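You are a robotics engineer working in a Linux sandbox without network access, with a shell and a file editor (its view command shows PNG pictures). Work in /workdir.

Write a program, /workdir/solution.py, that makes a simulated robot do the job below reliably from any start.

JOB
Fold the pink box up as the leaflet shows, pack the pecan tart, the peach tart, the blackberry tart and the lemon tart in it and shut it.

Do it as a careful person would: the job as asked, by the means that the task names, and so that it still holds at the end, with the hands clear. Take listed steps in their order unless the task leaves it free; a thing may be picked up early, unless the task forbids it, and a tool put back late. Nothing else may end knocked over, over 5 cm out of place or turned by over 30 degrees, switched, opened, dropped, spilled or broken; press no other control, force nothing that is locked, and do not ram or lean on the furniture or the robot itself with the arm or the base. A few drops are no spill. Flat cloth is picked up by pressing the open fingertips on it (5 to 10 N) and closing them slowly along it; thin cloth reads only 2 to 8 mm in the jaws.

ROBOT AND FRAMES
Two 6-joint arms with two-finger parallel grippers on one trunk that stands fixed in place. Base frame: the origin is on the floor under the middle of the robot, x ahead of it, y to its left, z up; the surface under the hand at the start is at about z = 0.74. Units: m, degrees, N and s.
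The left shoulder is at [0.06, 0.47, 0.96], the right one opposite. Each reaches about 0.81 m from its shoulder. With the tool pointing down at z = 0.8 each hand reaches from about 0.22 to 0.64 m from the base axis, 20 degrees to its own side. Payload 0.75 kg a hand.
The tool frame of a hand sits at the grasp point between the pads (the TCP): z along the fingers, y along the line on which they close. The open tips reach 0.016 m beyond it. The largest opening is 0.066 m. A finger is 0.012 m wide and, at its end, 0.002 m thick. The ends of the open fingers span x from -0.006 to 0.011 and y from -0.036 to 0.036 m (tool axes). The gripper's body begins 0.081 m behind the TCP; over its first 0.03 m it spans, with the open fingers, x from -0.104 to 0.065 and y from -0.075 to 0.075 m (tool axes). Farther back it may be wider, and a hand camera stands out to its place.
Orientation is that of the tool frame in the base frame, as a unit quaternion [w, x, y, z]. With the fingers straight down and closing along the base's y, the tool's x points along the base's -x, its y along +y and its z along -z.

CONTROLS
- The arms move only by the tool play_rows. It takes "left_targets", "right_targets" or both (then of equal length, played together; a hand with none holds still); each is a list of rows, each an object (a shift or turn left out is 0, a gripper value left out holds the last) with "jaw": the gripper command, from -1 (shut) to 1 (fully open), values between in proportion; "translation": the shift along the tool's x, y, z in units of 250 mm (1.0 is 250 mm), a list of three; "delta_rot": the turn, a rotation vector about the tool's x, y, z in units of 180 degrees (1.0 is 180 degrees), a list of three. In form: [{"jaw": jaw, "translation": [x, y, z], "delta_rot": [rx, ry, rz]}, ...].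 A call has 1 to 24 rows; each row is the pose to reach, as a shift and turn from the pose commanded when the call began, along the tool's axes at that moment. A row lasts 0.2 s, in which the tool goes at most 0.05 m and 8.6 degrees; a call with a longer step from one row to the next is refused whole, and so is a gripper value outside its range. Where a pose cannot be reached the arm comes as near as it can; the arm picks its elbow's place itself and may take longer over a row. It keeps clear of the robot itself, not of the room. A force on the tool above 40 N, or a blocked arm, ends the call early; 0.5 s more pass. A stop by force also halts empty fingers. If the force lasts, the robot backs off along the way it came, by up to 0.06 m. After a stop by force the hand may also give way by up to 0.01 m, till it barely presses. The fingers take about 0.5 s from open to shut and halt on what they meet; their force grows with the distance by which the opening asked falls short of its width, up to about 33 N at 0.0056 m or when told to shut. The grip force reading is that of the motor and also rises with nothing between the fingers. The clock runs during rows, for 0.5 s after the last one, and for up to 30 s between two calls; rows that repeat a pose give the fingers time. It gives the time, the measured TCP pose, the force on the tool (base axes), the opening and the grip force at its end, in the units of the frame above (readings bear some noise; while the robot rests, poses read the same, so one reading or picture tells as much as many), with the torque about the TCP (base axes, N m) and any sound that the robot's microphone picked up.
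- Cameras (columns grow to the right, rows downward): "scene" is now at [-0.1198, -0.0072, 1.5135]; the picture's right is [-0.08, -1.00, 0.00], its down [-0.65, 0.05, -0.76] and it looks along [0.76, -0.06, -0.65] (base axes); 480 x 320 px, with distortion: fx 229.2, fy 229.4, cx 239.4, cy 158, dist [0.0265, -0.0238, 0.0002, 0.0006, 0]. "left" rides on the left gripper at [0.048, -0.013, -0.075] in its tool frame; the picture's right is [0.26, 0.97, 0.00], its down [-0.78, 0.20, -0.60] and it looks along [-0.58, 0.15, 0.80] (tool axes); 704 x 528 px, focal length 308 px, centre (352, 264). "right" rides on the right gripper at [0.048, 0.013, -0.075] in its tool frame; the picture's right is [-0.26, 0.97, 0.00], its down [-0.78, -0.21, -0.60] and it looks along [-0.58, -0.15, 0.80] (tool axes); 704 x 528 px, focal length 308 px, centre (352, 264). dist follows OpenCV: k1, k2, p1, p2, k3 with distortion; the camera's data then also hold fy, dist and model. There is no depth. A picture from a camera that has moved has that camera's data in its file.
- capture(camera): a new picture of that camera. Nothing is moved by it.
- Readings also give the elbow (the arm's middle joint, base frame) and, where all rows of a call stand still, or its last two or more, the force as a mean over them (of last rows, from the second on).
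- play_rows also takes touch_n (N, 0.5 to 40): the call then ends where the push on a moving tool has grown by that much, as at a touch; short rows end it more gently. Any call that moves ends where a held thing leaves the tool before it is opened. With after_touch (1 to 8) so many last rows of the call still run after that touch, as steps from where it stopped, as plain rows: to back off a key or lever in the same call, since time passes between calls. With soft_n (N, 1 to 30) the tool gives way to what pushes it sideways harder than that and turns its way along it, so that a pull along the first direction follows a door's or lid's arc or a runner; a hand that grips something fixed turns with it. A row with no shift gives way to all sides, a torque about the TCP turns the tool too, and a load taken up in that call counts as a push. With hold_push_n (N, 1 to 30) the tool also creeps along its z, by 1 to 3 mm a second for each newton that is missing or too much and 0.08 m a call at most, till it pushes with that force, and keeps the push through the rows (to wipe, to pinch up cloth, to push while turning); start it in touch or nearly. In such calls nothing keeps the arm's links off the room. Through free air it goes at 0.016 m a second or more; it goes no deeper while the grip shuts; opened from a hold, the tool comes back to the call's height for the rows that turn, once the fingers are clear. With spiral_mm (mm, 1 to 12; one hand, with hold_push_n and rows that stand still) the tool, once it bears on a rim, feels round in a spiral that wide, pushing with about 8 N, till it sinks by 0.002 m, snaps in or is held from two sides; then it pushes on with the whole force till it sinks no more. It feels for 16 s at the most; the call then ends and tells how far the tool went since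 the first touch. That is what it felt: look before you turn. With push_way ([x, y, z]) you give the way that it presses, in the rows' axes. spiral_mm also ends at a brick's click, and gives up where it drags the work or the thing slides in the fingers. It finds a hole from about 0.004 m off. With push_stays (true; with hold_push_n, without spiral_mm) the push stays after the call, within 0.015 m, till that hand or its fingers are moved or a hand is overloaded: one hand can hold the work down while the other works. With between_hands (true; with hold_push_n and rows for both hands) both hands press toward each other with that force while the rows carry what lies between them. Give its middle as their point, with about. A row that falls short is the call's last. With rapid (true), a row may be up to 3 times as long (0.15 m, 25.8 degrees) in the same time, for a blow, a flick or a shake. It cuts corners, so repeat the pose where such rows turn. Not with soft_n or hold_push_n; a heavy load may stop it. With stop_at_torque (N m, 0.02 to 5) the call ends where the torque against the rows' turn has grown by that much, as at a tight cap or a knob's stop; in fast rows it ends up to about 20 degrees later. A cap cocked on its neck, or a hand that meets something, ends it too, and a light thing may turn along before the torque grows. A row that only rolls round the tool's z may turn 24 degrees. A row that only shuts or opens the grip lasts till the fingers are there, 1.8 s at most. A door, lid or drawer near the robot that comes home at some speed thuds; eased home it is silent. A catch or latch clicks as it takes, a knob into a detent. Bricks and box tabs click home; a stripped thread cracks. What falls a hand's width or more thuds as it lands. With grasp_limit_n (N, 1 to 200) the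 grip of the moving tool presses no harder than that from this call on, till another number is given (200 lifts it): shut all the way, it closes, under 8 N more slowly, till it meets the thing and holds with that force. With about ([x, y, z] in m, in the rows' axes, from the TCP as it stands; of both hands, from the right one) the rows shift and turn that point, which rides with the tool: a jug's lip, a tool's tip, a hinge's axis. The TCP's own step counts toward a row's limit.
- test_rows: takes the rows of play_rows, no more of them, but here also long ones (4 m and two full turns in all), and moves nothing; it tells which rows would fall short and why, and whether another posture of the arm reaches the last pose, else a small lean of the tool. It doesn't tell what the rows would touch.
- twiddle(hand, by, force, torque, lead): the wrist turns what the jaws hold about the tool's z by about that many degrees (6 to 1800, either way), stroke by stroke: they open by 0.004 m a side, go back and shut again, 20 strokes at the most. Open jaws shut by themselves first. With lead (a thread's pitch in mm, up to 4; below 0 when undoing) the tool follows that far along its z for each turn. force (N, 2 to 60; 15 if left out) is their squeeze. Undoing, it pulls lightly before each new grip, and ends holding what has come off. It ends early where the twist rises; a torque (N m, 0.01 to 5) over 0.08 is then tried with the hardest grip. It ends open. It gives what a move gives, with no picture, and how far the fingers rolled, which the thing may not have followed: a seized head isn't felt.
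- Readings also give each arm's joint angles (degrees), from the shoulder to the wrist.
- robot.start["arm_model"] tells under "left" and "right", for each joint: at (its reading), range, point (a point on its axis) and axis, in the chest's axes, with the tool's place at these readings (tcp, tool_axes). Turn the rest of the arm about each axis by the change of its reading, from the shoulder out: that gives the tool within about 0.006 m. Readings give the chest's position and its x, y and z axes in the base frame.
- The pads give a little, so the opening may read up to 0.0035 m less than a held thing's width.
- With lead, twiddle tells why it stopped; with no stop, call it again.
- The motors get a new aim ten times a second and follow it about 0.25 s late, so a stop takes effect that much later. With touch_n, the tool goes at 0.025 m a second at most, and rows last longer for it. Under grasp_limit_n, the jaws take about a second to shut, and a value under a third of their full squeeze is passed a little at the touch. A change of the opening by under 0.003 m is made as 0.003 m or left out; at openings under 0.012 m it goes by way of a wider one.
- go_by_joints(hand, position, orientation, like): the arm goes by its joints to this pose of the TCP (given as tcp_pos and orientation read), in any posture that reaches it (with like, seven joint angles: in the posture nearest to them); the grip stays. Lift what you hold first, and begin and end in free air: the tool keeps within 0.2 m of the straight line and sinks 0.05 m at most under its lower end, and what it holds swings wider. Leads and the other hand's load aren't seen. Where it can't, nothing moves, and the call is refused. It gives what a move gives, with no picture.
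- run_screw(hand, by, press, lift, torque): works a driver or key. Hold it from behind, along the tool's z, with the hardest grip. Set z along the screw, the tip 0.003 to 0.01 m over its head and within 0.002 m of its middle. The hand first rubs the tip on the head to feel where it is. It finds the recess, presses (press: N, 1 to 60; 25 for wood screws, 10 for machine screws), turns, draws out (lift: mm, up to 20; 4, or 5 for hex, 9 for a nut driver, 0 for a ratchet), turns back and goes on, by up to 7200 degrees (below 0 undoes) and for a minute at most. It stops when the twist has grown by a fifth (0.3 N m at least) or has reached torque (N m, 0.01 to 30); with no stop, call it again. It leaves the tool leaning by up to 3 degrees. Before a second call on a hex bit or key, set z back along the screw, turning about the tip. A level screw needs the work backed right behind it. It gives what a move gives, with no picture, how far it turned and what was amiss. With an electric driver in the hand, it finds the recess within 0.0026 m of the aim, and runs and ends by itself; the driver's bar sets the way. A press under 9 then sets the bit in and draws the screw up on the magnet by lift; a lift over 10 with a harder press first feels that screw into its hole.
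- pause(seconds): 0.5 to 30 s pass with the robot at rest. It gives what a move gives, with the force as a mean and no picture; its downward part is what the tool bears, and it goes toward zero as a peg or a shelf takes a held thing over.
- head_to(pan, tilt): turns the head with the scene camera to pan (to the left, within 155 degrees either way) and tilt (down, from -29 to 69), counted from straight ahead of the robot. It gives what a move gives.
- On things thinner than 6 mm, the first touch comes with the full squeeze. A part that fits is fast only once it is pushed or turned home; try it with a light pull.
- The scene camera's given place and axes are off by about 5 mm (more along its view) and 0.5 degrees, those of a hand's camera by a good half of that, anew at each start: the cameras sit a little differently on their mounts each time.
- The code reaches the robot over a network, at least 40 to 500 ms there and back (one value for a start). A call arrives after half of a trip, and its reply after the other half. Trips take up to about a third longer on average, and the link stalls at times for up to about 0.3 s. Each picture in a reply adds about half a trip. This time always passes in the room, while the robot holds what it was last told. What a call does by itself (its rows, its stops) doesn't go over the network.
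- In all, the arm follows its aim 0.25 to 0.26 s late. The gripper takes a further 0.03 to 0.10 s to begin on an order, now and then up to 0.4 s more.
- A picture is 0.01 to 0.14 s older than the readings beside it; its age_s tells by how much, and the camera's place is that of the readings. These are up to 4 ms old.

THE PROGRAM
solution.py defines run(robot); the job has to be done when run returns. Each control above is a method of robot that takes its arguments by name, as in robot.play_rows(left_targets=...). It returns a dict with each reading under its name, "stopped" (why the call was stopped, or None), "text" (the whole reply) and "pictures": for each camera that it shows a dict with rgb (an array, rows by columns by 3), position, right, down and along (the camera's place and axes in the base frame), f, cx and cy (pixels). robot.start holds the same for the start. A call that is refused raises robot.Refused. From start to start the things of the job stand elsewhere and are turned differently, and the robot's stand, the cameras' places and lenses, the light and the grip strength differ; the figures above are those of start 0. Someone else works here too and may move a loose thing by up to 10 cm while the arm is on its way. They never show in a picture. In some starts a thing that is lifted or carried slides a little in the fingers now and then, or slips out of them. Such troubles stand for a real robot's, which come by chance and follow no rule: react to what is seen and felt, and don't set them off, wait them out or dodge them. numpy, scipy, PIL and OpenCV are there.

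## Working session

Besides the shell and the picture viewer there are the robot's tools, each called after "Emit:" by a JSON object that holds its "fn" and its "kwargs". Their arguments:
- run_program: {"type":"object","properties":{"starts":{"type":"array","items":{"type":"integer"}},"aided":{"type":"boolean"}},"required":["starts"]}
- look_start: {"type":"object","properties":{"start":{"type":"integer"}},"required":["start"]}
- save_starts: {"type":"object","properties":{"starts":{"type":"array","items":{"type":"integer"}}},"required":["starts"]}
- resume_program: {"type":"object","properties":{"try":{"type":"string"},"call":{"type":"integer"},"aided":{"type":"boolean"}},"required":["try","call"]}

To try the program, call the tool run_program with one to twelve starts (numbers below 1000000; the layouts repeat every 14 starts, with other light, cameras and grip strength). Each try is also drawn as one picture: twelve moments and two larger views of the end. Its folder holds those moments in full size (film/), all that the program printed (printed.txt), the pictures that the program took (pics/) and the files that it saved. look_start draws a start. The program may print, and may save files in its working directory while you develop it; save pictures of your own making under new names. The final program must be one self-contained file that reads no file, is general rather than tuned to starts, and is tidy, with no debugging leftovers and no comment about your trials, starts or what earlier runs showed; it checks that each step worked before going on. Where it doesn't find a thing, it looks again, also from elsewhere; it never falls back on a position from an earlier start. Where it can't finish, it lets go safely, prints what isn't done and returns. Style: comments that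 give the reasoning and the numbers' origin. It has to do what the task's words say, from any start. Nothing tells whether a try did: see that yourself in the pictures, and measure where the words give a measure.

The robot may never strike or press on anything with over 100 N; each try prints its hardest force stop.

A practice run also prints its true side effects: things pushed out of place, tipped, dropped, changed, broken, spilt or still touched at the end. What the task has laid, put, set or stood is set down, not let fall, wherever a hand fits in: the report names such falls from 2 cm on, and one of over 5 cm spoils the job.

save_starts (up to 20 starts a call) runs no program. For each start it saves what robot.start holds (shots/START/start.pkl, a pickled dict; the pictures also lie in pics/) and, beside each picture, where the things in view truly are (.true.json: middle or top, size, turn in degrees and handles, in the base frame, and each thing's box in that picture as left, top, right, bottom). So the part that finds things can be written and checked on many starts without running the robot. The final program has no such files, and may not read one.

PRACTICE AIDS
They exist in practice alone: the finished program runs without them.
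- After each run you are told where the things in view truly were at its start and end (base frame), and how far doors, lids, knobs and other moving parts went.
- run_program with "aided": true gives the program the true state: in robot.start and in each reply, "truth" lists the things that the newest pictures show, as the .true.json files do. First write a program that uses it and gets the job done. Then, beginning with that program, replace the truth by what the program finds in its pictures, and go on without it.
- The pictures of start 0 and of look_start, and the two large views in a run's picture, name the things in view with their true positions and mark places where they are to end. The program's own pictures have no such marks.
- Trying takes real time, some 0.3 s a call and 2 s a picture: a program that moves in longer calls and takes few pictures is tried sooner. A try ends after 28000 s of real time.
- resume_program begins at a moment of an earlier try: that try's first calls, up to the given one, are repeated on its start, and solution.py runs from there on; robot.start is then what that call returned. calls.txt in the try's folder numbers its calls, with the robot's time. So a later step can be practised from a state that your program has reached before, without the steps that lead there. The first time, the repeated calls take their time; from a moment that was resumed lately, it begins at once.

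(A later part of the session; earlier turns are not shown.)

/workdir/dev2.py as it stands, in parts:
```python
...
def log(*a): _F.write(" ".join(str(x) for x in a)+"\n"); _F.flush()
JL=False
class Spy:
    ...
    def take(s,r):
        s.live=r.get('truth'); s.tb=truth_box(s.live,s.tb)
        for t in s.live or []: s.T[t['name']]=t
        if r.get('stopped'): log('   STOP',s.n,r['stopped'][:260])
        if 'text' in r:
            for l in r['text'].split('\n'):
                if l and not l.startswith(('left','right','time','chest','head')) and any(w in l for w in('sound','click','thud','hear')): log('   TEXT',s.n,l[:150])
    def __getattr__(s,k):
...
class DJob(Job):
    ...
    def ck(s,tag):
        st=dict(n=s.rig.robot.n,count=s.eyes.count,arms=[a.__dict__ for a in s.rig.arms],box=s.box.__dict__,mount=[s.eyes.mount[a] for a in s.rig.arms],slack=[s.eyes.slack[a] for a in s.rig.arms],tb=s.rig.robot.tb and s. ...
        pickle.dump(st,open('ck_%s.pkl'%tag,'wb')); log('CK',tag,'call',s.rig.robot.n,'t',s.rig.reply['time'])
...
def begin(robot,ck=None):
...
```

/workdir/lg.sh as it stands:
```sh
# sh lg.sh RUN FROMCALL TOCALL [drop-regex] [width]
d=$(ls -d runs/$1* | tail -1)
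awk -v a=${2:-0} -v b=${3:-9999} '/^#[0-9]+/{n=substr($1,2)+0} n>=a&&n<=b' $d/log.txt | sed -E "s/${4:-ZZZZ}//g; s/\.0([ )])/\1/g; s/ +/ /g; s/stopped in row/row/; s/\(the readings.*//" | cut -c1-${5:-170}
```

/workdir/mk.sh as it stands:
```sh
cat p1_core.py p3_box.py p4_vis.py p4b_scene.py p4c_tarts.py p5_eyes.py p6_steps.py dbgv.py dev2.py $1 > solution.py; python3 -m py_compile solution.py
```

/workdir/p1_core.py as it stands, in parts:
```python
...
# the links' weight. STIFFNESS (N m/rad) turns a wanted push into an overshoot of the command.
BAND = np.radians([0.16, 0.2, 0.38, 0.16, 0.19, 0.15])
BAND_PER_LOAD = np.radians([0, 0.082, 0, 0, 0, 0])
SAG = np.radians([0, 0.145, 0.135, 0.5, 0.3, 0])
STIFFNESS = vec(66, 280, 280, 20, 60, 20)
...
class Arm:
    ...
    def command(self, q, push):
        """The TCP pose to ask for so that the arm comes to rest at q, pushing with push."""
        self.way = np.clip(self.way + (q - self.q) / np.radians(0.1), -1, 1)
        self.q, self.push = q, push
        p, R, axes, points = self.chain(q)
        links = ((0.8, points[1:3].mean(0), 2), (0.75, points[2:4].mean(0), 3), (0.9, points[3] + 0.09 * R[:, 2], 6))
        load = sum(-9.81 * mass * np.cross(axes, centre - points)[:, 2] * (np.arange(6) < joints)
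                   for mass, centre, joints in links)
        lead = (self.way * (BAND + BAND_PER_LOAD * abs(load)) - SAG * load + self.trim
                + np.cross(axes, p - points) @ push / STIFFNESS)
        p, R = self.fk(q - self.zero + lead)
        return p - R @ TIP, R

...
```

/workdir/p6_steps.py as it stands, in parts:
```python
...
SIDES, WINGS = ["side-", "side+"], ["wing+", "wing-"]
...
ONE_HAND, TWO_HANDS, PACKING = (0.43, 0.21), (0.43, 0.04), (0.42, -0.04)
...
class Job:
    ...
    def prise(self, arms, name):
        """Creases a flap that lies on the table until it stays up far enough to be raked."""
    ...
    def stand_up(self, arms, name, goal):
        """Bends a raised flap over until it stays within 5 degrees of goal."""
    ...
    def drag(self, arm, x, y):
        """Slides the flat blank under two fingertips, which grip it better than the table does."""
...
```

```bash
cd /workdir && sh lg.sh 068_start8 292 490 'sup [0-9/]+' 190 | head -90
```

```text
#292 DONE raise the sides (322 204 3) S+=83 S-=82 FE-=-8 BE-=-8
CK 1 call 292 t 638.6
LOOK61 (322.7 205.3 2.9) sd | true (322 204 3) 
#298 grip L e[-1. -1.1 0.5] F[-1 0 7] w2 (321 204 3) S+=85 S-=82 FE-=-8 BE-=-8
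#299 carried L e[-0.2 -0.5 0.5] F[-9 4 2] w2 (429 209 0) S+=86 S-=82 FE-=-8 BE-=-8
LOOK62 FAILED (430.3 209.3 0.2) S+=84 S-=18 sd 10 1 | true (429 209 0) S+=83 S-=82
LOOK63 (430.3 209.6 0.1) S+=84 S-=82 sd 0.3 0.4 | true (429 209 0) S+=83 S-=82
LOOK64 (429.5 209.9 0.2) WT=4 IW=-7 sd 6 6.7 | true (429 209 0) 
#311 pinch L e[-0.5 4.1 -1.1] F[ 6 -12 11] w52.6 (429 217 0) S+=83 S-=82 FE-=-8 BE-=-8 IW=1
#312 t10 L e[-1.3 3.8 -1.1] F[ 4 -10 13] w52.3 (429 221 -1) S+=83 S-=82 FE-=-8 BE-=-8 WT=4 IW=7
#313 t20 L e[-2.1 4.2 -0.3] F[ 6 -10 13] w52.3 (432 227 -2) S+=83 S-=82 FE-=-8 BE-=-8 WT=10 IW=12
#314 t31 L e[-2.3 2.4 0.1] F[ 3 -6 17] w51.9 (434 230 -3) S+=83 S-=82 FE-=-8 BE-=-8 WT=12 IW=23
#315 t42 L e[-1. 9.3 -9.3] F[ 0 -2 12] w21.8 (434 228 -3) S+=83 S-=82 FE-=-8 BE-=-8 IW=6
LOOK65 FAILED (429.5 209.9 0.2) WT=15 IW=-7 sd 10 10 | true (431 264 -5) IW=6
LOOK66 FAILED (429.5 209.9 0.2) WT=15 IW=-7 sd 10 10 | true (431 264 -5) IW=6
LOOK67 (431.8 266.9 -5.2) WT=13 IW=-11 sd 7.4 6.3 | true (431 264 -5) IW=6
LOOK68 (431.8 265.4 -5) sd | true (431 264 -5) 
#325 DONE crease the front (431 264 -5) S+=83 S-=82 FE-=-8 BE-=-8 IW=6
CK 2 call 325 t 708.2
LOOK69 (430.7 265.1 -4.7) sd | true (431 264 -5) 
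#331 grip L e[ -0.7 16. -18.3] F[ 3 -1 0] w2 (429 263 -6) S+=83 S-=84 FE-=-8 BE-=-8 IW=6
#332 carried L e[ -4.9 21.7 -18.7] F[-3 10 11] w2 (425 42 -2) S+=83 S-=84 FE-=-8 BE-=-8 IW=6
LOOK70 FAILED (424.3 42.7 -2) S+=30 S-=82 sd 1.8 1.3 | true (425 42 -2) S+=83 S-=83
LOOK71 (413.5 49.9 -3.1) S+=84 S-=70 sd 0.4 0.4 | true (413 48 -3) S+=83 S-=70
LOOK72 (406.7 49.1 -0.9) sd | true (407 48 -1) 
#344 grip L e[ -6.4 24.4 -30.4] F[-3 6 8] w2 (404 44 -3) S+=82 S-=85 FE-=-8 BE-=-8
#345 carried L e[-11. 22.9 -30.3] F[-7 8 10] w2 (416 29 -2) S+=82 S-=85 FE-=-8 BE-=-8
LOOK73 FAILED (431.8 33.2 -2.1) S+=26 S-=70 sd 3.7 1.8 | true (426 29 -1) S+=82 S-=84
LOOK74 FAILED (426.8 30.4 -0.6) S+=84 S-=70 sd 0.7 10 | true (426 29 -1) S+=82 S-=84
LOOK75 (425 30.5 -0.6) S+=83 S-=85 sd 0.5 0.6 | true (426 29 -1) S+=82 S-=84
LOOK76 (427 31.3 -0.5) sd | true (426 29 -1) 
#360 grip L e[-11.2 16.5 -22.1] F[ 0 0 -1] w2 (409 26 -3) S+=82 S-=84 FE-=-8 BE-=-5
#364 sweep front ear- 153 R e[ 1.2 -1.2 0.2] F[-3 -6 2] w0 (413 31 -3) S+=82 S-=84 FE-=123 BE-=-5 IW=6
LOOK77 (411.8 32 -2.9) S-=84 FE-=69 sd 0.9 0.5 | true (412 30 -3) S-=84 FE-=69
#371 sweep front ear- 165 R e[4. 0.6 0.6] F[-2 -4 3] w0 (411 30 -4) S+=82 S-=84 FE-=159 BE-=-5 IW=6
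LOOK78 (412 30.3 -3.8) S-=84 FE-=90 sd 0.6 0.5 | true (411 29 -4) S-=84 FE-=90
LOOK79 (408.5 27.3 -4) sd | true (408 26 -4) 
#383 grip L e[-13.8 12.3 -27.1] F[0 1 4] w2 (397 24 -6) S+=86 S-=83 FE-=90 BE-=-6
#387 sweep front ear+ 153 R e[-0. -1.9 0.6] F[-10 -11 4] w0 (401 22 -4) S+=85 S-=83 FE+=172 FE-=89 IW=6
LOOK80 (401.6 24.5 -4.4) S+=87 FE+=99 sd 0.5 0.3 | true (401 23 -4) S+=86 FE+=99
#391 DONE turn in the front ears (397 24 -6) S+=83 S-=83 FE+=99 FE-=89
CK 3 call 391 t 860.3
LOOK81 (397.2 25.3 -6.4) sd | true (397 24 -6) 
#399 grip L e[ -6.5 23.7 -30.4] F[-4 7 11] w2 (393 22 -7) S+=83 S-=86 FE+=98 FE-=89 BE-=-6
#400 carried L e[-15.8 14.8 -30.4] F[-6 2 10] w2 (412 30 -2) S+=83 S-=85 FE+=98 FE-=89 BE-=-6
LOOK82 FAILED (430 40 0) S+=87 S-=84 sd 2.2 3.6 | true (425 35 -1) S+=83 S-=84
LOOK83 (418 44.8 -3.4) S+=84 S-=67 sd 0.4 0.4 | true (417 43 -3) S+=83 S-=67
LOOK84 (410.2 44.5 -0.5) sd | true (410 43 -1) 
TROUBLE #408 lock the front wall : the box was moved @ lock_front turn_in_front_ears carry grip approach
#409 state (410 43 -1) S+=83 S-=67 FE+=98 FE-=89 BE-=-8
LOOK85 FAILED (410.6 44.5 -0.4) S+=86 S-=67 FE+=96 FE-=90 BE-=-7 IW=-8 sd 10 10 10 10 10 10 10 | true (410 43 -1) S+=83 S-=67 FE+=98 FE-=89 BE-=-8 IW=6
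LOOK86 (409.7 43.7 -0.9) S+=85 S-=67 FE+=97 FE-=89 BE-=-8 IW=-6 sd 0.7 0.4 0.6 1 0.9 0.4 1 | true (410 43 -1) S+=83 S-=67 FE+=98 FE-=89 BE-=-8 IW=6
LOOK87 (410.2 43.6 -0.7) sd | true (410 43 -1) 
 STOP 420 row 1 (left hand): the force on the tool passed its limit at 40 N 
TROUBLE #420 lock the front wall : the arm was stopped: row 1 (left hand): the force on the tool passed its limit at 40 N 
#421 state (407 41 -1) S+=83 S-=70 FE+=98 FE-=89 BE-=-8 IW=6
LOOK88 FAILED (404.3 42.6 -1.7) S+=86 S-=66 FE+=97 FE-=91 BE-=-8 IW=-7 sd 10 10 10 10 10 10 10 | true (402 41 -2) S+=83 S-=84 FE+=98 FE-=89 BE-=-8 IW=6
LOOK89 (402.1 41.7 -1.9) S+=83 S-=84 FE+=98 FE-=90 BE-=-8 IW=-7 sd 0.3 0.4 0.6 0.7 0.4 0.4 1 | true (402 41 -2) S+=83 S-=84 FE+=98 FE-=89 BE-=-8 IW=6
LOOK90 (401.1 42.1 -1.8) sd | true (402 41 -2) 
#433 grip L e[ 0.4 1. -1.7] F[ 2 -3 9] w2 (403 41 -2) S+=83 S-=86 FE+=98 FE-=89 BE-=-8 IW=6
#434 carried L e[-0.8 0.7 -0.7] F[-6 8 0] w2 (429 39 0) S+=83 S-=86 FE+=98 FE-=89 BE-=-8 IW=6
LOOK91 FAILED (428.2 39.2 0) S+=17 S-=84 sd 1.2 3.7 | true (429 39 0) S+=83 S-=84
LOOK92 (429.2 39.8 0.1) S+=84 S-=85 sd 0.6 0.3 | true (429 39 0) S+=83 S-=84
LOOK93 (429.3 39.9 -0.1) sd | true (429 39 0) 
#444 grip L e[-0.1 1.1 0.2] F[-8 4 3] w2 (429 38 0) S+=90 S-=84 FE+=98 FE-=89 BE-=-8
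#449 level R e[0.7 0.5 3. ] F[-5 -7 3] w65.9 (430 40 0) S+=91 S-=84 FE+=98 FE-=93 FW=91 WT=18 IW=78
#453 grip L e[ 0.2 -0.4 0.1] F[-3 4 3] w2 (429 40 0) S+=83 S-=90 FE+=98 FE-=90 BE-=-8 FW=90 WT=17 IW=80
#454 level R e[1.1 1.2 2.8] F[-4 -4 4] w65.9 (429 40 0) S+=83 S-=91 FE+=98 FE-=90 BE-=-8 FW=90 WT=16 IW=80
#456 down (-34, 53, 10, 49) R e[ 0.9 -4.4 -2.9] F[-6 -8 3] w49.1 (429 40 0) S+=84 S-=91 FE+=103 FE-=90 BE-=-8 FW=88 WT=16 IW=90
#458 down (-35, 43, 3, 48) R e[ 0.8 -2.6 -2.2] F[-7 -9 3] w49.1 (429 40 0) S+=87 S-=91 FE+=101 FE-=94 BE-=-8 FW=91 WT=16 IW=99
#460 down (-38, 35, 0, 45) R e[-0.4 -1.6 -3.6] F[-7 -9 3] w45.2 (430 40 0) S+=86 S-=91 FE+=93 FE-=90 BE-=-8 FW=90 WT=16 IW=112
#462 down (-42, 28, -2, 41) R e[-2.9 -0.1 -5.8] F[0 0 4] w41.3 (430 40 0) S+=86 S-=91 FE+=89 FE-=90 BE-=-8 FW=88 WT=11 IW=120
 STOP 464 row 2 (right hand): the held thing left the tool; the commanded pose is now the measured one
#465 down (-47, 22, -4, 36) R e[ -3.7 -0.2 -12.6] F[ 9 14 -1] w36.3 (430 39 0) S+=87 S-=90 FE+=89 FE-=90 BE-=-8 FW=88 WT=11 IW=125
#467 down (-53, 17, -5, 30) R e[ -5. 0.6 -10.4] F[-2 -1 1] w30.8 (430 39 0) S+=88 S-=92 FE+=90 FE-=90 BE-=-8 FW=90 WT=9 IW=134 TILT2 z0.744
#469 down (-57, 12, -5, 26) R e[-5.1 0.6 -8.1] F[2 4 2] w28.1 (430 38 -1) S+=88 S-=90 FE+=90 FE-=90 BE-=-8 FW=90 WT=12 IW=135 TILT1 z0.743
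#470 squeezed R e[-5. 0.5 -8.5] F[3 7 2] w27.7 (430 38 -1) S+=88 S-=90 FE+=90 FE-=90 BE-=-8 FW=90 WT=12 IW=136 TILT1 z0.742
#471 rock 5 R e[-8.4 2.5 -8.9] F[ 9 15 -11] w23 (427 34 -1) S+=89 S-=92 FE+=90 FE-=90 BE-=-8 FW=90 WT=23 IW=135 BW=1 TILT4 z0.747
#472 rock -5 R e[-5.5 3.2 -3.9] F[ -7 -10 6] w22.6 (429 36 0) S+=89 S-=92 FE+=90 FE-=90 BE-=-8 FW=90 WT=24 IW=134 BW=2 W-=1 TILT3 z0.747
#473 rock 8 R e[-8.4 1.8 -8.7] F[ 9 15 -11] w21.8 (428 34 -2) S+=90 S-=92 FE+=90 FE-=90 BE-=-8 FW=90 WT=26 IW=134 BW=1 W-=1 TILT4 z0.748
#474 rock -8 R e[-4.5 3.4 -2.8] F[-6 -7 6] w22.6 (431 36 0) S+=90 S-=91 FE+=90 FE-=90 BE-=-8 FW=90 WT=23 IW=134 BW=2 W-=2 TILT3 z0.747
#475 rock 11 R e[-8.3 1.8 -8.6] F[ 6 9 -11] w21.5 (428 34 -2) S+=90 S-=92 FE+=90 FE-=90 BE-=-8 FW=91 WT=28 IW=134 BW=2 W-=2 TILT4 z0.749
#476 rock -11 R e[-3.3 4.4 -1.9] F[ -8 -10 7] w22.6 (432 38 0) S+=90 S-=92 FE+=90 FE-=91 BE-=-8 FW=90 WT=23 IW=135 BW=2 W-=2 TILT3 z0.747
#477 upright R e[-10.7 2. -9.7] F[ 9 15 0] w21.5 (427 34 -2) S+=90 S-=92 FE+=90 FE-=90 BE-=-8 FW=91 WT=23 IW=136 W-=2 TILT2 z0.745
TROUBLE #477 lock the front wall : the inner wall's tabs did not click @ lock_front roll_front
#478 state (427 34 -2) S+=90 S-=92 FE+=90 FE-=90 BE-=-8 FW=91 IW=136 W-=2 TILT2 z0.745
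GAVE UP lock the front wall
```

```bash
cd /workdir && sh lg.sh 052_start8 250 285 'sup [0-9/]+|S[+-]=[0-9]+|BE-=-?[0-9]+' 150 | head -32; for r in 041 042 044; do grep -E "WT=" runs/${r}_start8/log.txt | head -8 | cut -c1-150; echo; done; sed -n 312,322p runs/068_start8/calls.txt | cut -c1-200
```

```text
#259 grip L e[-0.4 -1.3 0.5] F[-5 3 5] w2 (426 40 0) FE+=82 FE-=75 BE+=-13 
#263 level R e[0.9 2.4 6.3] F[-6 -6 4] w65.9 (425 41 -1) FE+=89 FE-=99 BE+=-13 FW=85 WT=76 IW=14
#269 grip L e[-1.5 0.3 0. ] F[ 1 -3 2] w2 (425 42 0) FE+=89 FE-=89 FW=84 WT=81 IW=10
#270 level R e[0.8 2.5 5. ] F[-2 -3 4] w65.9 (425 42 0) FE+=89 FE-=89 FW=84 WT=82 IW=10
#272 down (-34, 53, 10, 49) R e[ 0.5 -4. -2.8] F[-6 -8 2] w49.1 (425 42 0) FE+=94 FE-=89 BE+=-12 FW=83 WT=91 IW=10
#274 down (-35, 43, 3, 48) R e[ 0.9 -1.4 -0.4] F[-7 -8 5] w48.8 (425 42 0) FE+=95 FE-=89 BE+=-12 FW=86 WT=94 IW=13
#276 down (-38, 35, 0, 45) R e[ 0.5 -0.4 1.4] F[-6 -9 6] w44.9 (425 42 0) FE+=94 FE-=90 BE+=-12 FW=88 WT=96 IW=20
#278 down (-42, 28, -2, 41) R e[ 0.4 -0.5 2. ] F[-4 -6 7] w41 (425 42 0) FE+=92 FE-=90 BE+=-12 FW=88 WT=97 IW=30
 STOP 279 row 1 (right hand): the held thing left the tool; the commanded pose is now the measured one
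#280 down (-47, 22, -4, 36) R e[2.2 1.1 2.9] F[ -7 -10 6] w34.3 (426 44 0) FE+=90 FE-=90 BE+=-12 FW=89 WT=98 IW=40
#282 down (-53, 17, -5, 30) R e[0.9 2.3 2. ] F[-1 -3 4] w28.5 (427 45 0) FE+=90 FE-=90 BE+=-12 FW=89 WT=97 IW=54
#284 down (-57, 12, -5, 26) R e[0.7 2.4 2.3] F[-1 0 7] w24.6 (426 44 0) FE+=90 FE-=90 BE+=-12 FW=89 WT=98 IW=61
#285 squeezed R e[ 4.3 -2.1 1.9] F[ 1 0 10] w8.6 (428 47 1) FE+=90 FE-=90 BE+=-12 FW=90 WT=71 IW=109

LOOK28  (436.2 194.6 6.1) WT=-3 IW=-1 sup 64/101 sd 1.3 3.0 6.0 6.5 | true (433.0 192.0 6.0) 
#182 pinch L e[-2.4  1.3 -0.4] F[ 9 -9 11] w59.7 (431.0 193.0 6.0) S+=86 S-=72 FE+=-13 FE-=-7 BE+=-13 BE-=-7 WT=2 IW=1
#183 t10 f8 w61 L e[-2.6  2.  -0.4] F[ 9 -9 10] w59.3 (431.0 193.0 6.0) S+=86 S-=72 FE+=-13 FE-=-7 BE+=-13 BE-=-7 WT=8 IW=7
#184 t21 f20 w61 L e[-3.4  1.7 -0.9] F[ 7 -8  9] w56.2 (432.0 194.0 6.0) S+=86 S-=72 FE+=-13 FE-=-7 BE+=-13 BE-=-7 WT=13 IW=13
#185 t32 f32 w60 L e[-4.1  2.5 -0.9] F[ 6 -6 11] w55.8 (432.0 195.0 5.0) S+=86 S-=72 FE+=-13 FE-=-7 BE+=-13 BE-=-7 WT=23 IW=15
#186 t40 f41 w60 L e[-5.   7.9 -7.4] F[1 1 6] w35.1 (432.0 193.0 5.0) S+=86 S-=72 FE+=-13 FE-=-7 BE+=-13 BE-=-7 WT=5 IW=-1
LOOK29  (431.4 197.8 5.3) WT=10 IW=-6 sup 81/123 sd 1.0 3.0 5.9 6.6 | true (432.0 196.0 5.0) WT=5 IW=-1
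LOOK30  (434.4 198.2 5.0) WT=7 IW=-7 sup 61/82 sd 1.3 3.0 6.0 6.6 | true (432.0 196.0 5.0) WT=5 IW=-1

#210 grip L e[ 2.5 -1.9  2.2] F[-1  2  2] w2.0 (431.0 196.0 5.0) S+=86 S-=85 FE+=-13 FE-=-7 BE+=-13 BE-=-7 WT=7
#211 carried L e[-1.  -0.8  3.1] F[-6  8  2] w2.0 (429.0 42.0 1.0) S+=85 S-=85 FE+=-13 FE-=-7 BE+=-13 BE-=-7 WT=7
#220 grip L e[-1.4 -1.7  0.7] F[0 1 3] w2.0 (428.0 41.0 0.0) S+=85 S-=86 FE-=-7 BE+=-13 BE-=-7 WT=7
#224 sweep front ear- 146 R e[ 2.8 -2.   0.8] F[-4 -8  1] w0.0 (427.0 41.0 0.0) S+=85 S-=85 FE+=-13 FE-=133 BE-=-7 WT=7
#231 let go L e[-0.8 -1.5  1.6] F[ 5 -5 -4] w29.6 (427.0 41.0 0.0) S-=84 FE-=75 BE+=-13 BE-=-7 WT=7
#242 sweep front ear+ 146 R e[ 1.9 -2.7  0. ] F[ -9 -10   2] w0.0 (426.0 42.0 0.0) S+=87 S-=84 FE+=147 FE-=75 BE+=-13 WT=7
#246 let go L e[0.5 1.6 0.3] F[10 -6 -2] w29.6 (426.0 41.0 0.0) S+=86 S-=84 FE+=82 FE-=75 BE+=-13 WT=7
#254 front (-198, 2, 30, 0) R e[-0.7 -0.5  0.5] F[-6 -3  3] w0.0 (426.0 40.0 0.0) S+=86 S-=84 FE+=82 FE-=75 BE+=-13 BE-=-7 WT=7

312 684.2 s play_rows
313 685.6 s play_rows
314 687.0 s play_rows
315 688.9 s play_rows
316 690.3 s play_rows
317 692.3 s play_rows
318 695.2 s play_rows
319 695.3 s capture
320 699.1 s play_rows
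321 699.2 s capture
322 703.3 s play_rows
```

```bash
cd /workdir && python3 - <<'E'
s=open('p1_core.py').read()
s=s.replace('''BAND = np.radians([0.16, 0.2, 0.38, 0.16, 0.19, 0.15])
BAND_PER_LOAD = np.radians([0, 0.082, 0, 0, 0, 0])''','''BAND = np.radians([0.16, 0.2, 0.15, 0.16, 0.19, 0.15])
BAND_PER_LOAD = np.radians([0, 0.082, 0.07, 0, 0, 0])''')
s=s.replace('''        lead = (self.way * (BAND + BAND_PER_LOAD * abs(load)) - SAG * load + self.trim
                + np.cross(axes, p - points) @ push / STIFFNESS)
''','''        effort = np.cross(axes, p - points) @ push
        lead = self.way * (BAND + BAND_PER_LOAD * abs(effort - load)) - SAG * load + effort / STIFFNESS + self.trim
''')
open('p1_core.py','w').write(s)
s=open('dev2.py').read()
s=s.replace("any(w in l for w in('sound','click','thud','hear')): log('   TEXT',s.n,l[:150])","(ALLTEXT or any(w in l for w in('sound','click','thud','hear','short','reach','near'))): log('   TEXT',s.n,l[:250])")
s=s.replace("JL=False","JL=False; ALLTEXT=False")
open('dev2.py','w').write(s)
E
cat > e2.py <<'E'
def main(robot):
    global JL,ALLTEXT
    j,done=begin(robot,'068_start8/ck_0.pkl'); rig=j.rig; L,R=rig.arms
    JL=True
    j.drag(L,*ONE_HAND); j.ck('d')
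    for n in ('side+','side-'): j.prise([L],n)
    j.ck('p')
    for n in SIDES: j.stand_up([L],n,86)
    j.ck('1')
    ALLTEXT=True
    r=rig.robot.play_rows(right_targets=[{'translation':[-0.18*k,0,0]} for k in range(1,14)]); log(r['text']); log(r['stopped'], list(r))
E
sh mk.sh e2.py; ls runs | tail -2
```

```text
068_start1
068_start8
```

Emit:
{"fn": "resume_program", "kwargs": {"try": "068_start8", "call": 23, "aided": true}}

```text
start 8: the program ran to its end; ended at 484 s after 198 calls; force stops 0; side effects: none; picture: runs/069_start8/film.png
truly, at the start (base frame, m): pink box middle [0.445, 0.049, 0.741], turned 1.0 degrees; pecan tart middle [0.453, -0.267, 0.755], turned -179.0 degrees; pink box inside top [0.445, 0.051, 0.743], turned 1.0 degrees; peach tart middle [0.371, -0.269, 0.755], turned -142.0 degrees; blackberry tart middle [0.455, -0.357, 0.755], turned -105.0 degrees; lemon tart middle [0.373, -0.359, 0.755], turned -68.0 degrees; small baking sheet middle [0.413, -0.313, 0.744], turned -179.0 degrees; pink box left side middle [0.343, 0.048, 0.741], turned to -0.0 degrees (shut 90.0, open 0.0); pink box left front ear middle [0.344, -0.059, 0.741], turned to -0.0 degrees (shut 90.0, open 0.0); pink box left back ear middle [0.342, 0.155, 0.741], turned to 0.0 degrees (shut 90.0, open 0.0); pink box front wall middle [0.446, -0.058, 0.741], turned to -0.0 degrees (shut 90.0, open 0.0); pink box wall top middle [0.446, -0.087, 0.741], turned to -0.0 degrees (shut 90.0, open 0.0); pink box inner wall middle [0.446, -0.115, 0.741], turned to 0.0 degrees (shut 90.0, open 0.0); pink box back wall middle [0.444, 0.157, 0.741], turned to -0.0 degrees (shut 90.0, open 0.0); pink box left lid wing middle [0.351, 0.261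, 0.741], turned to 0.0 degrees (shut 90.0, open 0.0); pink box right side middle [0.547, 0.05, 0.741], turned to -0.0 degrees (shut 90.0, open 0.0)
truly, at the end (base frame, m): pink box middle [0.348, 0.184, 0.741], turned -1.0 degrees; pecan tart middle [0.453, -0.267, 0.755], turned -179.0 degrees; pink box inside top [0.348, 0.186, 0.743], turned -1.0 degrees; peach tart middle [0.371, -0.269, 0.755], turned -142.0 degrees; blackberry tart middle [0.455, -0.357, 0.755], turned -105.0 degrees; lemon tart middle [0.373, -0.359, 0.755], turned -68.0 degrees; pink box left back ear middle [0.269, 0.293, 0.767], turned to -1.1 degrees (shut 90.0, open 0.0); pink box left side middle [0.267, 0.186, 0.767], turned to 80.3 degrees (shut 90.0, open 0.0); pink box back wall middle [0.35, 0.291, 0.742], turned to 0.1 degrees (shut 90.0, open 0.0); pink box right back ear middle [0.431, 0.289, 0.767], turned to -0.9 degrees (shut 90.0, open 0.0); pink box right side middle [0.429, 0.182, 0.767], turned to 80.2 degrees (shut 90.0, open 0.0); pink box lid middle [0.352, 0.393, 0.742], turned to -0.1 degrees (shut 90.0, open 0.0); pink box left front ear middle [0.264, 0.078, 0.767], turned to -0.9 degrees (shut 90.0, open 0.0); pink box left lid wing middle [0.261, 0.399, 0.742], turned to 0.3 degrees (shut 90.0, open 0.0); pink box front wall middle [0.345, 0.077, 0.742], turned to 0.6 degrees (shut 90.0, open 0.0); pink box right front ear middle [0.427, 0.075, 0.767], turned to -0.9 degrees (shut 90.0, open 0.0)
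truly, parts that move: pink box left side turns from 90 (shut) to 0 (open) degrees: -0 at the start, -0 to 139.8 on the way, 80.3 at the end; pink box left front ear turns from 90 (shut) to 0 (open) degrees: -0 at the start, -10.7 to 0.2 on the way, -0.9 at the end; pink box left back ear turns from 90 (shut) to 0 (open) degrees: 0 at the start, -10.7 to 0.3 on the way, -1.1 at the end; pink box front wall turns from 90 (shut) to 0 (open) degrees: -0 at the start, -0 to 0.6 on the way, 0.6 at the end; pink box wall top turns from 90 (shut) to 0 (open) degrees: -0 at the start, -0.2 to -0 on the way, -0.2 at the end; pink box inner wall turns from 90 (shut) to 0 (open) degrees: 0 at the start, 0 to 0 on the way, -0 at the end; pink box back wall turns from 90 (shut) to 0 (open) degrees: -0 at the start, -0 to 0.3 on the way, 0.1 at the end; pink box left lid wing turns from 90 (shut) to 0 (open) degrees: 0 at the start, 0 to 0.3 on the way, 0.3 at the end
```

```bash
cd /workdir && sh lg.sh 069 0 999 'sup [0-9/]+|way\[.*\]' 190 | grep -v ^LOOK | head -70
```

```text
CK d call 30 t 66.1
#35 pinch L e[-3. 1.4 -1.4] F[10 -3 16] w62 dq[-0.3 0.13 0.04 0.95 0.69 -0.39] (428 186 1) S+=2
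#36 t10 L e[-4. 2.2 -1.1] F[12 -4 14] w61.2 dq[-0.6 -0.15 0.31 2.17 0.64 -0.54] (422 186 2) S+=13
#37 t20 L e[-12.3 1.9 -4.9] F[ 0 2 20] w37.4 dq[ 0.16 -0.25 0.98 2.53 1.1 -0.1 ] (419 185 2) S+=2
#38 t31 L e[-12.2 1.6 -8.8] F[ 2 2 11] w0 dq[0.47 0.18 0.97 2.7 0.2 0.33] (422 185 3) S+=2
#47 pinch L e[-2.3 2. -1.3] F[13 -6 14] w60.5 dq[-0.54 -0.07 0.42 1.42 0.2 -0.68] (419 184 3) S+=4
#48 t10 L e[-4.5 3.3 -1. ] F[12 -4 15] w59.7 dq[-0.56 -0.3 0.59 1.92 0.58 -0.45] (413 184 4) S+=15
#49 t20 L e[-4. 4.7 -1.1] F[11 -3 17] w56.6 dq[-0.73 -0.53 0.84 2.65 0.09 -0.49] (407 184 4) S+=26
#50 t31 L e[-2.6 5.4 -0.6] F[ 9 -2 16] w53 dq[-0.78 -0.62 0.61 3.36 -0.21 -0.8 ] (402 184 5) S+=36
#51 t42 L e[-0.4 5.6 0.4] F[ 8 0 23] w52.3 dq[-1. -0.83 0.33 3.66 -1.17 -1.3 ] (400 183 5) S+=47
#58 pinch L e[-2.9 1.2 -1. ] F[10 -2 15] w58.1 dq[-0.14 0.08 0.09 0.62 0.57 -0.25] (398 183 6) S+=23
#59 t10 L e[-4.2 2.1 -1.2] F[11 -2 14] w54.6 dq[-0.47 -0.11 0.27 2.07 0.63 -0.46] (392 182 7) S+=35
#60 t20 L e[-3.5 2.6 -0.9] F[10 -3 14] w51.5 dq[-0.4 -0.13 -0.01 2.52 0.84 -0.14] (388 181 7) S+=47
#61 t31 L e[-1.4 3.1 -0.4] F[ 9 -3 15] w48 dq[-0.61 -0.3 -0.08 3.64 0.03 -0.79] (384 180 8) S+=59
#62 t42 L e[0.6 3. 0.2] F[ 8 -1 24] w45.2 dq[-0.66 -0.4 -0.18 2.68 -0.71 -0.07] (383 180 8) S+=70
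#70 pinch L e[-9.6 0.7 -1.4] F[ 4 0 17] w44.1 dq[ 0.09 -0.33 1.03 1.62 0.52 -0.59] (380 181 7) S+=58
#71 t10 L e[-7.8 1.4 -1.9] F[ 8 0 15] w29.3 dq[-0.13 -0.17 0.56 2.33 0.64 -0.76] (378 180 7) S+=85
#72 t20 L e[-5.7 1.9 -1.3] F[ 6 -1 11] w18.7 dq[-0.18 -0.26 0.34 2.72 0.43 -0.5 ] (374 180 8) S+=108
#82 pinch L e[-0.7 -3. -1.9] F[-11 7 19] w62.4 dq[ 0.57 0.05 0.13 -0.63 -0.9 3.28] (371 178 8) S+=57
#83 t10 L e[ 1. -3.2 -1.9] F[-10 6 20] w60.8 dq[ 0.74 -0.06 0.18 -1.25 -1.18 3.43] (372 178 7) S+=57 S-=12
#84 t20 L e[ 1.6 -3.5 -1.5] F[-13 5 23] w60.1 dq[ 0.88 -0.17 0.04 -1.51 -1.16 3.16] (374 177 7) S+=57 S-=24
#85 t31 L e[ 0.9 -3.8 -1.3] F[-13 6 26] w57.3 dq[ 1.09 -0.54 0.33 -1.63 -1.57 2.3 ] (376 177 7) S+=57 S-=36
#86 t42 L e[ 0.7 -3.8 -0.2] F[-15 5 28] w55.8 dq[ 1.33 -0.57 -0.05 -2.07 -1.11 2.36] (376 176 6) S+=57 S-=49
#95 pinch L e[ 2.6 -0.3 -1.7] F[-7 2 21] w59.3 dq[-0.2 -0.03 0.24 -0.36 -0.89 3.04] (386 179 7) S+=57 S-=22
#96 t10 L e[-0.1 -0.5 -1.6] F[-12 7 22] w56.9 dq[ 0.47 -0.25 0.67 -0.79 -1.12 3.26] (386 179 7) S+=57 S-=34
#97 t20 L e[ 0.9 -0.4 -1.4] F[-12 6 24] w55 dq[ 0.57 -0.52 0.9 -1.16 -1.49 3.27] (386 178 7) S+=57 S-=47
#98 t31 L e[-0.1 -1.3 -1. ] F[-15 4 25] w50.3 dq[ 0.98 -0.67 0.85 -1.51 -1.46 1.94] (387 178 7) S+=57 S-=61
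#99 t42 L e[-0.1 -1.8 -0.2] F[-15 7 28] w46.8 dq[ 1.16 -0.68 0.49 -1.82 -1.1 0.46] (387 178 6) S+=57 S-=74
 STOP 100 row 12 (left hand): the held thing left the tool; the commanded pose is now the measured one
#108 pinch L e[11.4 3.6 -0.8] F[ 0 0 10] w33.5 dq[-1.12 0.24 -0.25 -1.45 -0.52 -0.61] (391 180 6) S+=56 S-=69
#109 t10 L e[ 4.8 3.7 -1.5] F[-7 3 14] w22.2 dq[ 0.09 -0.22 0.6 -2.12 -1.16 0.54] (391 180 6) S+=56 S-=92
CK p call 113 t 226.8
#119 most 142 inset 26 L e[-5.8 0.3 -0.3] F[-8 2 19] w16.8 dq[ 1.21 -0.22 0.35 -1.4 0.15 0.2 ] (403 177 4) S+=56 S-=109
#130 most 153 inset 36 L e[-4.6 -0.1 0.4] F[-9 4 22] w22.2 dq[ 1.12 -0.14 0.02 -1.47 0.46 0.7 ] (411 178 5) S+=56 S-=137 FE-=-5 BE-=-5
#144 most 153 inset 48 L e[-4.4 0.8 0.7] F[-12 5 20] w30 dq[ 0.97 -0.22 0.13 -1.5 0.52 -0.12] (420 177 5) S+=56 S-=140 FE-=-11 BE-=-11
#158 most 142 inset 32 L e[4.3 3. 0.1] F[ 6 -1 9] w23 dq[-0.85 0.08 -0.48 1.49 -0.01 -0.4 ] (416 178 5) S+=108 S-=81 FE-=-1 BE-=-1
#168 most 153 inset 36 L e[4.9 3.2 0.6] F[ 7 -4 10] w22.2 dq[-0.91 -0.02 -0.3 1.04 -0.25 -0.29] (402 178 5) S+=116 S-=81 FE-=-1 BE-=-1
#181 most 153 inset 41 L e[3.7 3.1 0.6] F[ 5 -2 7] w23.8 dq[-0.8 -0.04 -0.35 1.44 0.05 -0.49] (390 179 4) S+=130 S-=81 FE-=-1 BE-=-1
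#194 most 166 inset 48 L e[6.3 3.1 1.6] F[ 7 -1 12] w21.1 dq[-1.1 -0.09 -0.46 1.19 -0.21 -0.67] (374 180 2) S+=138 S-=80 FE+=-4 FE-=-1 BE+=-4 BE-=-1
#211 most 166 inset 48 L e[5.1 2.5 1. ] F[ 6 -3 14] w21.5 dq[-0.91 -0.09 -0.18 0.35 -0.42 0.06] (353 184 -1) S+=136 S-=80 FE+=-4 BE+=-4 BE-=-1
CK 1 call 220 t 480.6
time: 483.5
left_tcp_pos: [0.3145, 0.2592, 0.9048]
left_orientation: [0.19, 0.882, 0.346, 0.258]
left_ft_force: [2.1, -5.5, -0.7]
left_wrist_torque: [0.09, 0.03, 0.15]
left_width: 0.0659
left_grip_force: 0.0
left_joint angles: [52.6, -10.4, 0.0, 142.8, -54.6, 27.1, -39.4]
left_elbow: [0.0631, 0.466, 1.2658]
right_tcp_pos: [0.6147, -0.4499, 1.0039]
right_orientation: [0.002, 0.013, 1.0, -0.004]
right_ft_force: [-3.5, -1.1, 0.6]
right_wrist_torque: [-0.04, -0.24, -0.05]
right_width: 0.0659
right_grip_force: 0.1
right_joint angles: [2.3, 54.2, 0.0, 12.9, -0.6, 112.8, 3.5]
right_elbow: [0.338, -0.4589, 1.0871]
right hand out of reach, approached as far as the arm can: row 7 (row 7: the arm is stretched; short by 0.034 m and 0 degrees)
right joints allow a turn about the tool's z of: [170.0, -170.0]
chest position: [-0.0, -0.0001, 0.96]
chest axes: [[1.0, 0.0, 0.0], [0.0, 1.0, 0.0], [0.0, 0.0, 1.0]]
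head pan, tilt: [4.0, 61.6]
None ['stopped', 'text', 'time', 'left_tcp_pos', 'left_orientation', 'left_ft_force', 'left_wrist_torque', 'left_width', 'left_grip_force', 'left_joint angles', 'left_elbow', 'right_tcp_pos'
```

```bash
cd /workdir && sh lg.sh 038_start8 0 175 'sup [0-9/]+|[FB]E[+-]=-?[0-9]+' 130 | grep -v ^LOOK | head -60; echo; sh lg.sh 041_start8 0 181 'sup [0-9/]+|[FB]E[+-]=-?[0-9]+' 130 | grep -v ^LOOK | head -20; awk '/def pinch/,/def stand_up/' runs/041_start8/solution.py | head -80
```

```text
#39 pinch L e[ 0.6 -0.3 -0.3] F[13 -7 8] w59.7 (435 191 2) S+=3
#40 t9 f11 w61 L e[-1.9 -0.1 -1. ] F[10 -5 10] w59.3 (435 191 3) S+=14
#41 t20 f23 w60 L e[-4.8 0.7 -2. ] F[ 7 -4 11] w52.3 (435 191 3) S+=5
#42 t30 f35 w59 L e[-12.4 2.9 -11.6] F[-1 0 3] w0 (441 190 4) S+=5
#51 pinch L e[ 0.4 -0.1 -0.2] F[10 -6 9] w58.5 (441 191 4) S+=8
#52 t9 f16 w61 L e[-1.5 -0.1 -0.9] F[ 9 -5 10] w58.1 (441 191 4) S+=19
#53 t19 f28 w60 L e[-1.6 0.3 -0.8] F[ 9 -4 8] w55.8 (440 190 4) S+=30
#54 t30 f40 w59 L e[-2.1 2. -2. ] F[ 6 -2 7] w49.1 (434 191 4) S+=34
#55 t40 f52 w57 L e[-1.5 2.3 -2.5] F[ 5 -3 11] w47.6 (433 191 5) S+=42
#62 pinch L e[-1.4 -0.9 -0.2] F[ 6 -2 10] w57.7 (431 191 4) S+=22
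#63 t11 f33 w60 L e[-2.2 -0.3 -0.8] F[10 -5 9] w55.4 (430 191 5) S+=37
#64 t21 f45 w58 L e[-2.4 0.8 -1.2] F[10 -6 10] w51.9 (429 191 5) S+=47
#65 t30 f57 w56 L e[-2.1 1.4 -2.3] F[ 9 -5 11] w48 (426 191 6) S+=55
#66 t40 f69 w54 L e[-2. 2.5 -2.9] F[ 7 -4 14] w44.5 (420 191 6) S+=60
#73 pinch L e[-6.4 0.2 -1. ] F[ 0 0 15] w44.9 (421 191 5) S+=52
#74 t10 f44 w59 L e[-5.7 0.2 -2.6] F[ 6 -3 11] w33.9 (421 191 5) S+=76
#81 pinch L e[-7.8 -1.3 -0.8] F[-4 1 12] w38.2 (417 189 5) S+=64
#82 t12 f53 w57 L e[-7.1 -0.9 -3.9] F[ 8 -6 7] w21.8 (417 189 5) S+=95
#90 most 131 inset 24 L e[ 3.6 3.7 -0.1] F[ 7 -3 15] w18.3 (409 191 7) S+=124
CK s1 call 94 t 188.6
#99 pinch L e[ 0.1 1. -0.4] F[-6 4 20] w60.5 (405 191 6) S+=69 S-=3
#100 t9 f12 w61 L e[ 1.7 1. -0.7] F[-6 5 21] w59.7 (405 191 6) S+=69 S-=15
#101 t20 f24 w60 L e[ 1.4 0.8 -1. ] F[-8 6 22] w58.9 (405 191 6) S+=69 S-=26
#102 t30 f36 w59 L e[-0.5 0.4 -1.7] F[-9 4 26] w55 (405 191 6) S+=69 S-=36
#103 t40 f48 w58 L e[-4.2 0.3 -2.4] F[-12 4 27] w50.3 (405 191 6) S+=69 S-=44
#111 pinch L e[ 2.1 -0.6 -0.2] F[-4 4 22] w59.7 (408 191 7) S+=69 S-=23
#112 t11 f33 w60 L e[ 1.8 -0.7 -0.8] F[-5 3 22] w57.7 (408 191 7) S+=69 S-=38
#113 t21 f45 w58 L e[ 1.8 -0.6 -1. ] F[-8 4 23] w55.8 (409 191 7) S+=69 S-=50
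#114 t30 f57 w56 L e[ 1.1 -0.7 -1.5] F[-9 3 27] w52.6 (409 191 7) S+=69 S-=61
#115 t40 f69 w54 L e[-3.2 -0.5 -2. ] F[-9 2 28] w47.6 (409 191 7) S+=69 S-=69
#123 pinch L e[ 8. 0.5 -0.4] F[ 3 2 17] w38.6 (415 192 7) S+=69 S-=62
#124 t12 f53 w57 L e[ 4.8 1.4 -4. ] F[ 0 1 12] w22.2 (415 192 7) S+=69 S-=91
#132 most 131 inset 24 L e[-3.4 1. -0.8] F[-13 6 22] w16.8 (416 188 6) S+=68 S-=127
CK s2 call 136 t 274.3
#143 pinch L e[-2.6 0.9 0.1] F[ 9 -10 11] w60.5 (422 188 6) S+=68 S-=71 WT=2 IW=1
#144 t10 f11 w61 L e[-3.2 2.9 -0.5] F[ 8 -9 10] w59.7 (422 189 6) S+=68 S-=71 WT=8 IW=8
#145 t21 f23 w61 L e[-4.8 4.4 -1.2] F[ 4 -5 8] w56.6 (422 193 5) S+=68 S-=71 WT=14 IW=13
#146 t32 f35 w60 L e[-4.9 4.6 -1.2] F[ 4 -6 12] w55.8 (422 193 5) S+=68 S-=71 WT=24 IW=14
#147 t40 f44 w59 L e[-6.4 10.2 -8.9] F[ 1 -1 7] w32.4 (421 194 5) S+=68 S-=71 WT=7 IW=-1
CK wt call 151 t 301.9
#154 grip L e[ 0.7 -1.4 0.4] F[-1 2 2] w2 (422 195 5) S+=68 S-=71 WT=8 IW=-1
#155 carried L e[0.4 0.5 0.4] F[-4 8 2] w2 (430 41 1) S+=68 S-=71 WT=8 IW=-1
CK st call 158 t 321.7
#164 ear 143 R e[ 2.9 -1.3 0.9] F[-3 -6 2] w0 (432 40 1) S+=68 S-=81 WT=8 IW=-1
#170 ear 143 R e[ 1.4 -2. -1.1] F[-9 -9 3] w0 (432 40 1) S+=61 S-=69 WT=8 IW=-1
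CK fe call 180 t 379.0

#142 rake w30 L e[-3.3 1.6 -0.5] F[-14 7 23] w28.1 (423 187 6) S+=68 S-=129
#143 rake w26 L e[-3.4 1.5 -0.3] F[-15 6 23] w25 (424 187 5) S+=68 S-=134 
#144 rake w22 L e[-2.8 1.2 -0.7] F[-12 5 21] w19.1 (424 187 5) S+=68 S-=145 
#146 rake w17 L e[ 1. -0.7 1.1] F[-5 2 16] w18.3 (432 187 7) S+=68 S-=142 
#148 rake w16 L e[ 1. -0.8 1.5] F[ 3 -3 17] w17.9 (433 187 7) S+=68 S-=143 
#149 most 160 inset 40 L e[ 1.2 -0.9 1.4] F[ 3 -2 16] w17.5 (433 187 7) S+=68 S-=144 
#161 rake w34 L e[ 1.6 2.8 -0.6] F[ 2 -2 17] w33.1 (435 190 6) S+=124 S-=80 
#162 rake w30 L e[ 2.1 3.3 -0.1] F[ 5 -3 15] w29.3 (435 191 6) S+=129 S-=77 
#163 rake w26 L e[2.4 3.5 0.2] F[ 3 0 15] w26.1 (435 192 6) S+=134 S-=75 
#165 rake w22 L e[ 2.2 4. -0.1] F[ 4 0 13] w21.8 (435 192 6) S+=142 S-=72 
#166 rake w17 L e[2.8 4. 0.7] F[ 5 -2 16] w19.5 (435 192 6) S+=147 S-=72 
#167 most 158 inset 40 L e[2.7 4. 0.7] F[ 4 -1 18] w19.5 (435 192 6) S+=147 S-=72 
CK s3 call 174 t 351.7
    def pinch(self, arm, twist, name, offset):
        """Raises a flap that lies flat, or nearly so.

        The inner fingertip presses the card down beside the crease, and the outer pad squeezes the
        flap's edge and takes it up by friction as the hand rocks over the inner tip.
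        """
        rig = self.rig
        pin, out, inset = self.pin(name, offset)
        length, rise = np.linalg.norm(self.box.edge(name)), self.box.edge(name)[1]
        # The edge stays at one spot of the pad, which ties the jaws' span and the tilt to the fold.
        track = []
        for fold in np.arange(np.degrees(np.arcsin(rise / length)), 100, 3.0):
            edge = vec(inset + length * cos(fold), length * sin(fold))
            span = np.sqrt(max(edge @ edge - rise ** 2, 1e-6))
            tilt = np.degrees(np.arctan2(edge[1], edge[0]) - np.arctan2(rise, span))
            if tilt > 42:
                break
            track.append((tilt, span, fold))
        self.touch_down(arm, pin, out, twist, LEVEL, 18, grasp_limit_n=10)
        reached = 0
        with suppress(Stopped):
            # Rock slowly at first: the outer tip can slide up to the edge only once the table
            # bears little of it, and must be there before it has risen by the card's thickness.
            rig.move(arm, *[Way(*self.rocked(pin, out, twist, tilt, track[0][1]), 0)
                            for tilt in np.r_[[LEVEL] * 5, np.linspace(LEVEL, 0, 12)]])
            # Closing drags the box a little; rock about the tip where it now is.
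            pin = pin + out * (out @ (rig.where(arm)[0] - arm.pose()[0]) + 0.0015)
            self.note("pinch", arm)
            for part in np.array_split(np.array(track[1:]), 4):
                # The press helps to shut the tilted jaws, so the motor has to add less.
                rig.move(arm, *[Way(*self.rocked(pin, out, twist, tilt, span)) for tilt, span, _ in part],
                         grasp_limit_n=float(max(4, 11 - 11 * sin(part[-1][0]))))
                self.note("t%d f%d w%d" % (part[-1][0], part[-1][2], part[-1][1] * 1000), arm)
                if rig.gap(arm) < part[-1][1] - 0.012:         # the edge has slid on the pad
                    break
                reached = part[-1][2]
            # A crease takes its set slowly. The jaws stay as they are meanwhile.
            rig.move(arm, *[Way(width=max(rig.gap(arm) - 0.001, 0.001))] * (8 if reached > 30 else 1), Way(push=0 * Z))
        p, R = rig.where(arm)
        closing = R[:, 1] * np.sign(R[:, 1] @ out)
        # The outer tip goes beyond the flap's edge, so that the flap springs back without moving the box.
        clear = p + (OPENING - rig.gap(arm)) / 2 * closing + 0.004 * Z + (inset - 0.005) * out
        rig.move(arm, Way(clear, R, OPENING), Way(), Way(), Way(clear - 0.07 * R[:, 2]), grasp_limit_n=200)
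        self.expect({name: max(self.box.angle[name], set_angle(reached))})

    def rake(self, arm, twist, name, offset, most):
        """Bends a raised flap over to most degrees, or as far toward that as the jaws' span allows.

        The inner fingertip pins the card, and the outer one goes over the crease on an arc: high
        enough for a good lever, and well below the flap's edge.
        """
        rig = self.rig
        pin, out, inset = self.pin(name, offset)
        length = reach_of(name)
        ways = []
        for fold in np.r_[np.arange(30, most, 8.0), most] - 3:     # the card's thickness adds 3 degrees
            radius = min(length - 0.014, np.sqrt(OPENING ** 2 - (inset * sin(fold)) ** 2) - inset * cos(fold),
                         inset * sin(RAKE_TILT) / max(sin(fold - RAKE_TILT), 0.1))
            tip = vec(inset + radius * cos(fold), radius * sin(fold))
            tilt, span = np.degrees(np.arctan2(tip[1], tip[0])), min(np.linalg.norm(tip), OPENING)
            # The flap's edge must stay 2 mm short of the inner pad.
            if inset * cos(tilt) + length * cos(fold + 3 - tilt) < 0.002:
                break
            ways.append(Way(*self.rocked(pin, out, twist, tilt, span), span))
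            reached = fold + 3
        self.touch_down(arm, pin, out, twist, 0, 12)
        rig.move(arm, *ways[:-5], step=0.005)
        for way in ways[-5:]:
            rig.move(arm, way, Way(), step=0.005)
            self.note("rake w%d" % (way.width * 1000), arm)
        rig.move(arm, *[Way()] * 10)
        self.note("most %d inset %d" % (reached, inset * 1000), arm)
        rig.move(arm, *ways[::-1], Way(*self.rocked(pin, out, twist, 0, OPENING), OPENING), Way(push=0 * Z),
                 Way(*self.rocked(pin, out, twist, 0, OPENING, 0.07)), step=0.01)
        self.expect({name: max(self.box.angle[name], set_angle(reached))})

    def stand_up(self, arms, name, goal, offsets):
```

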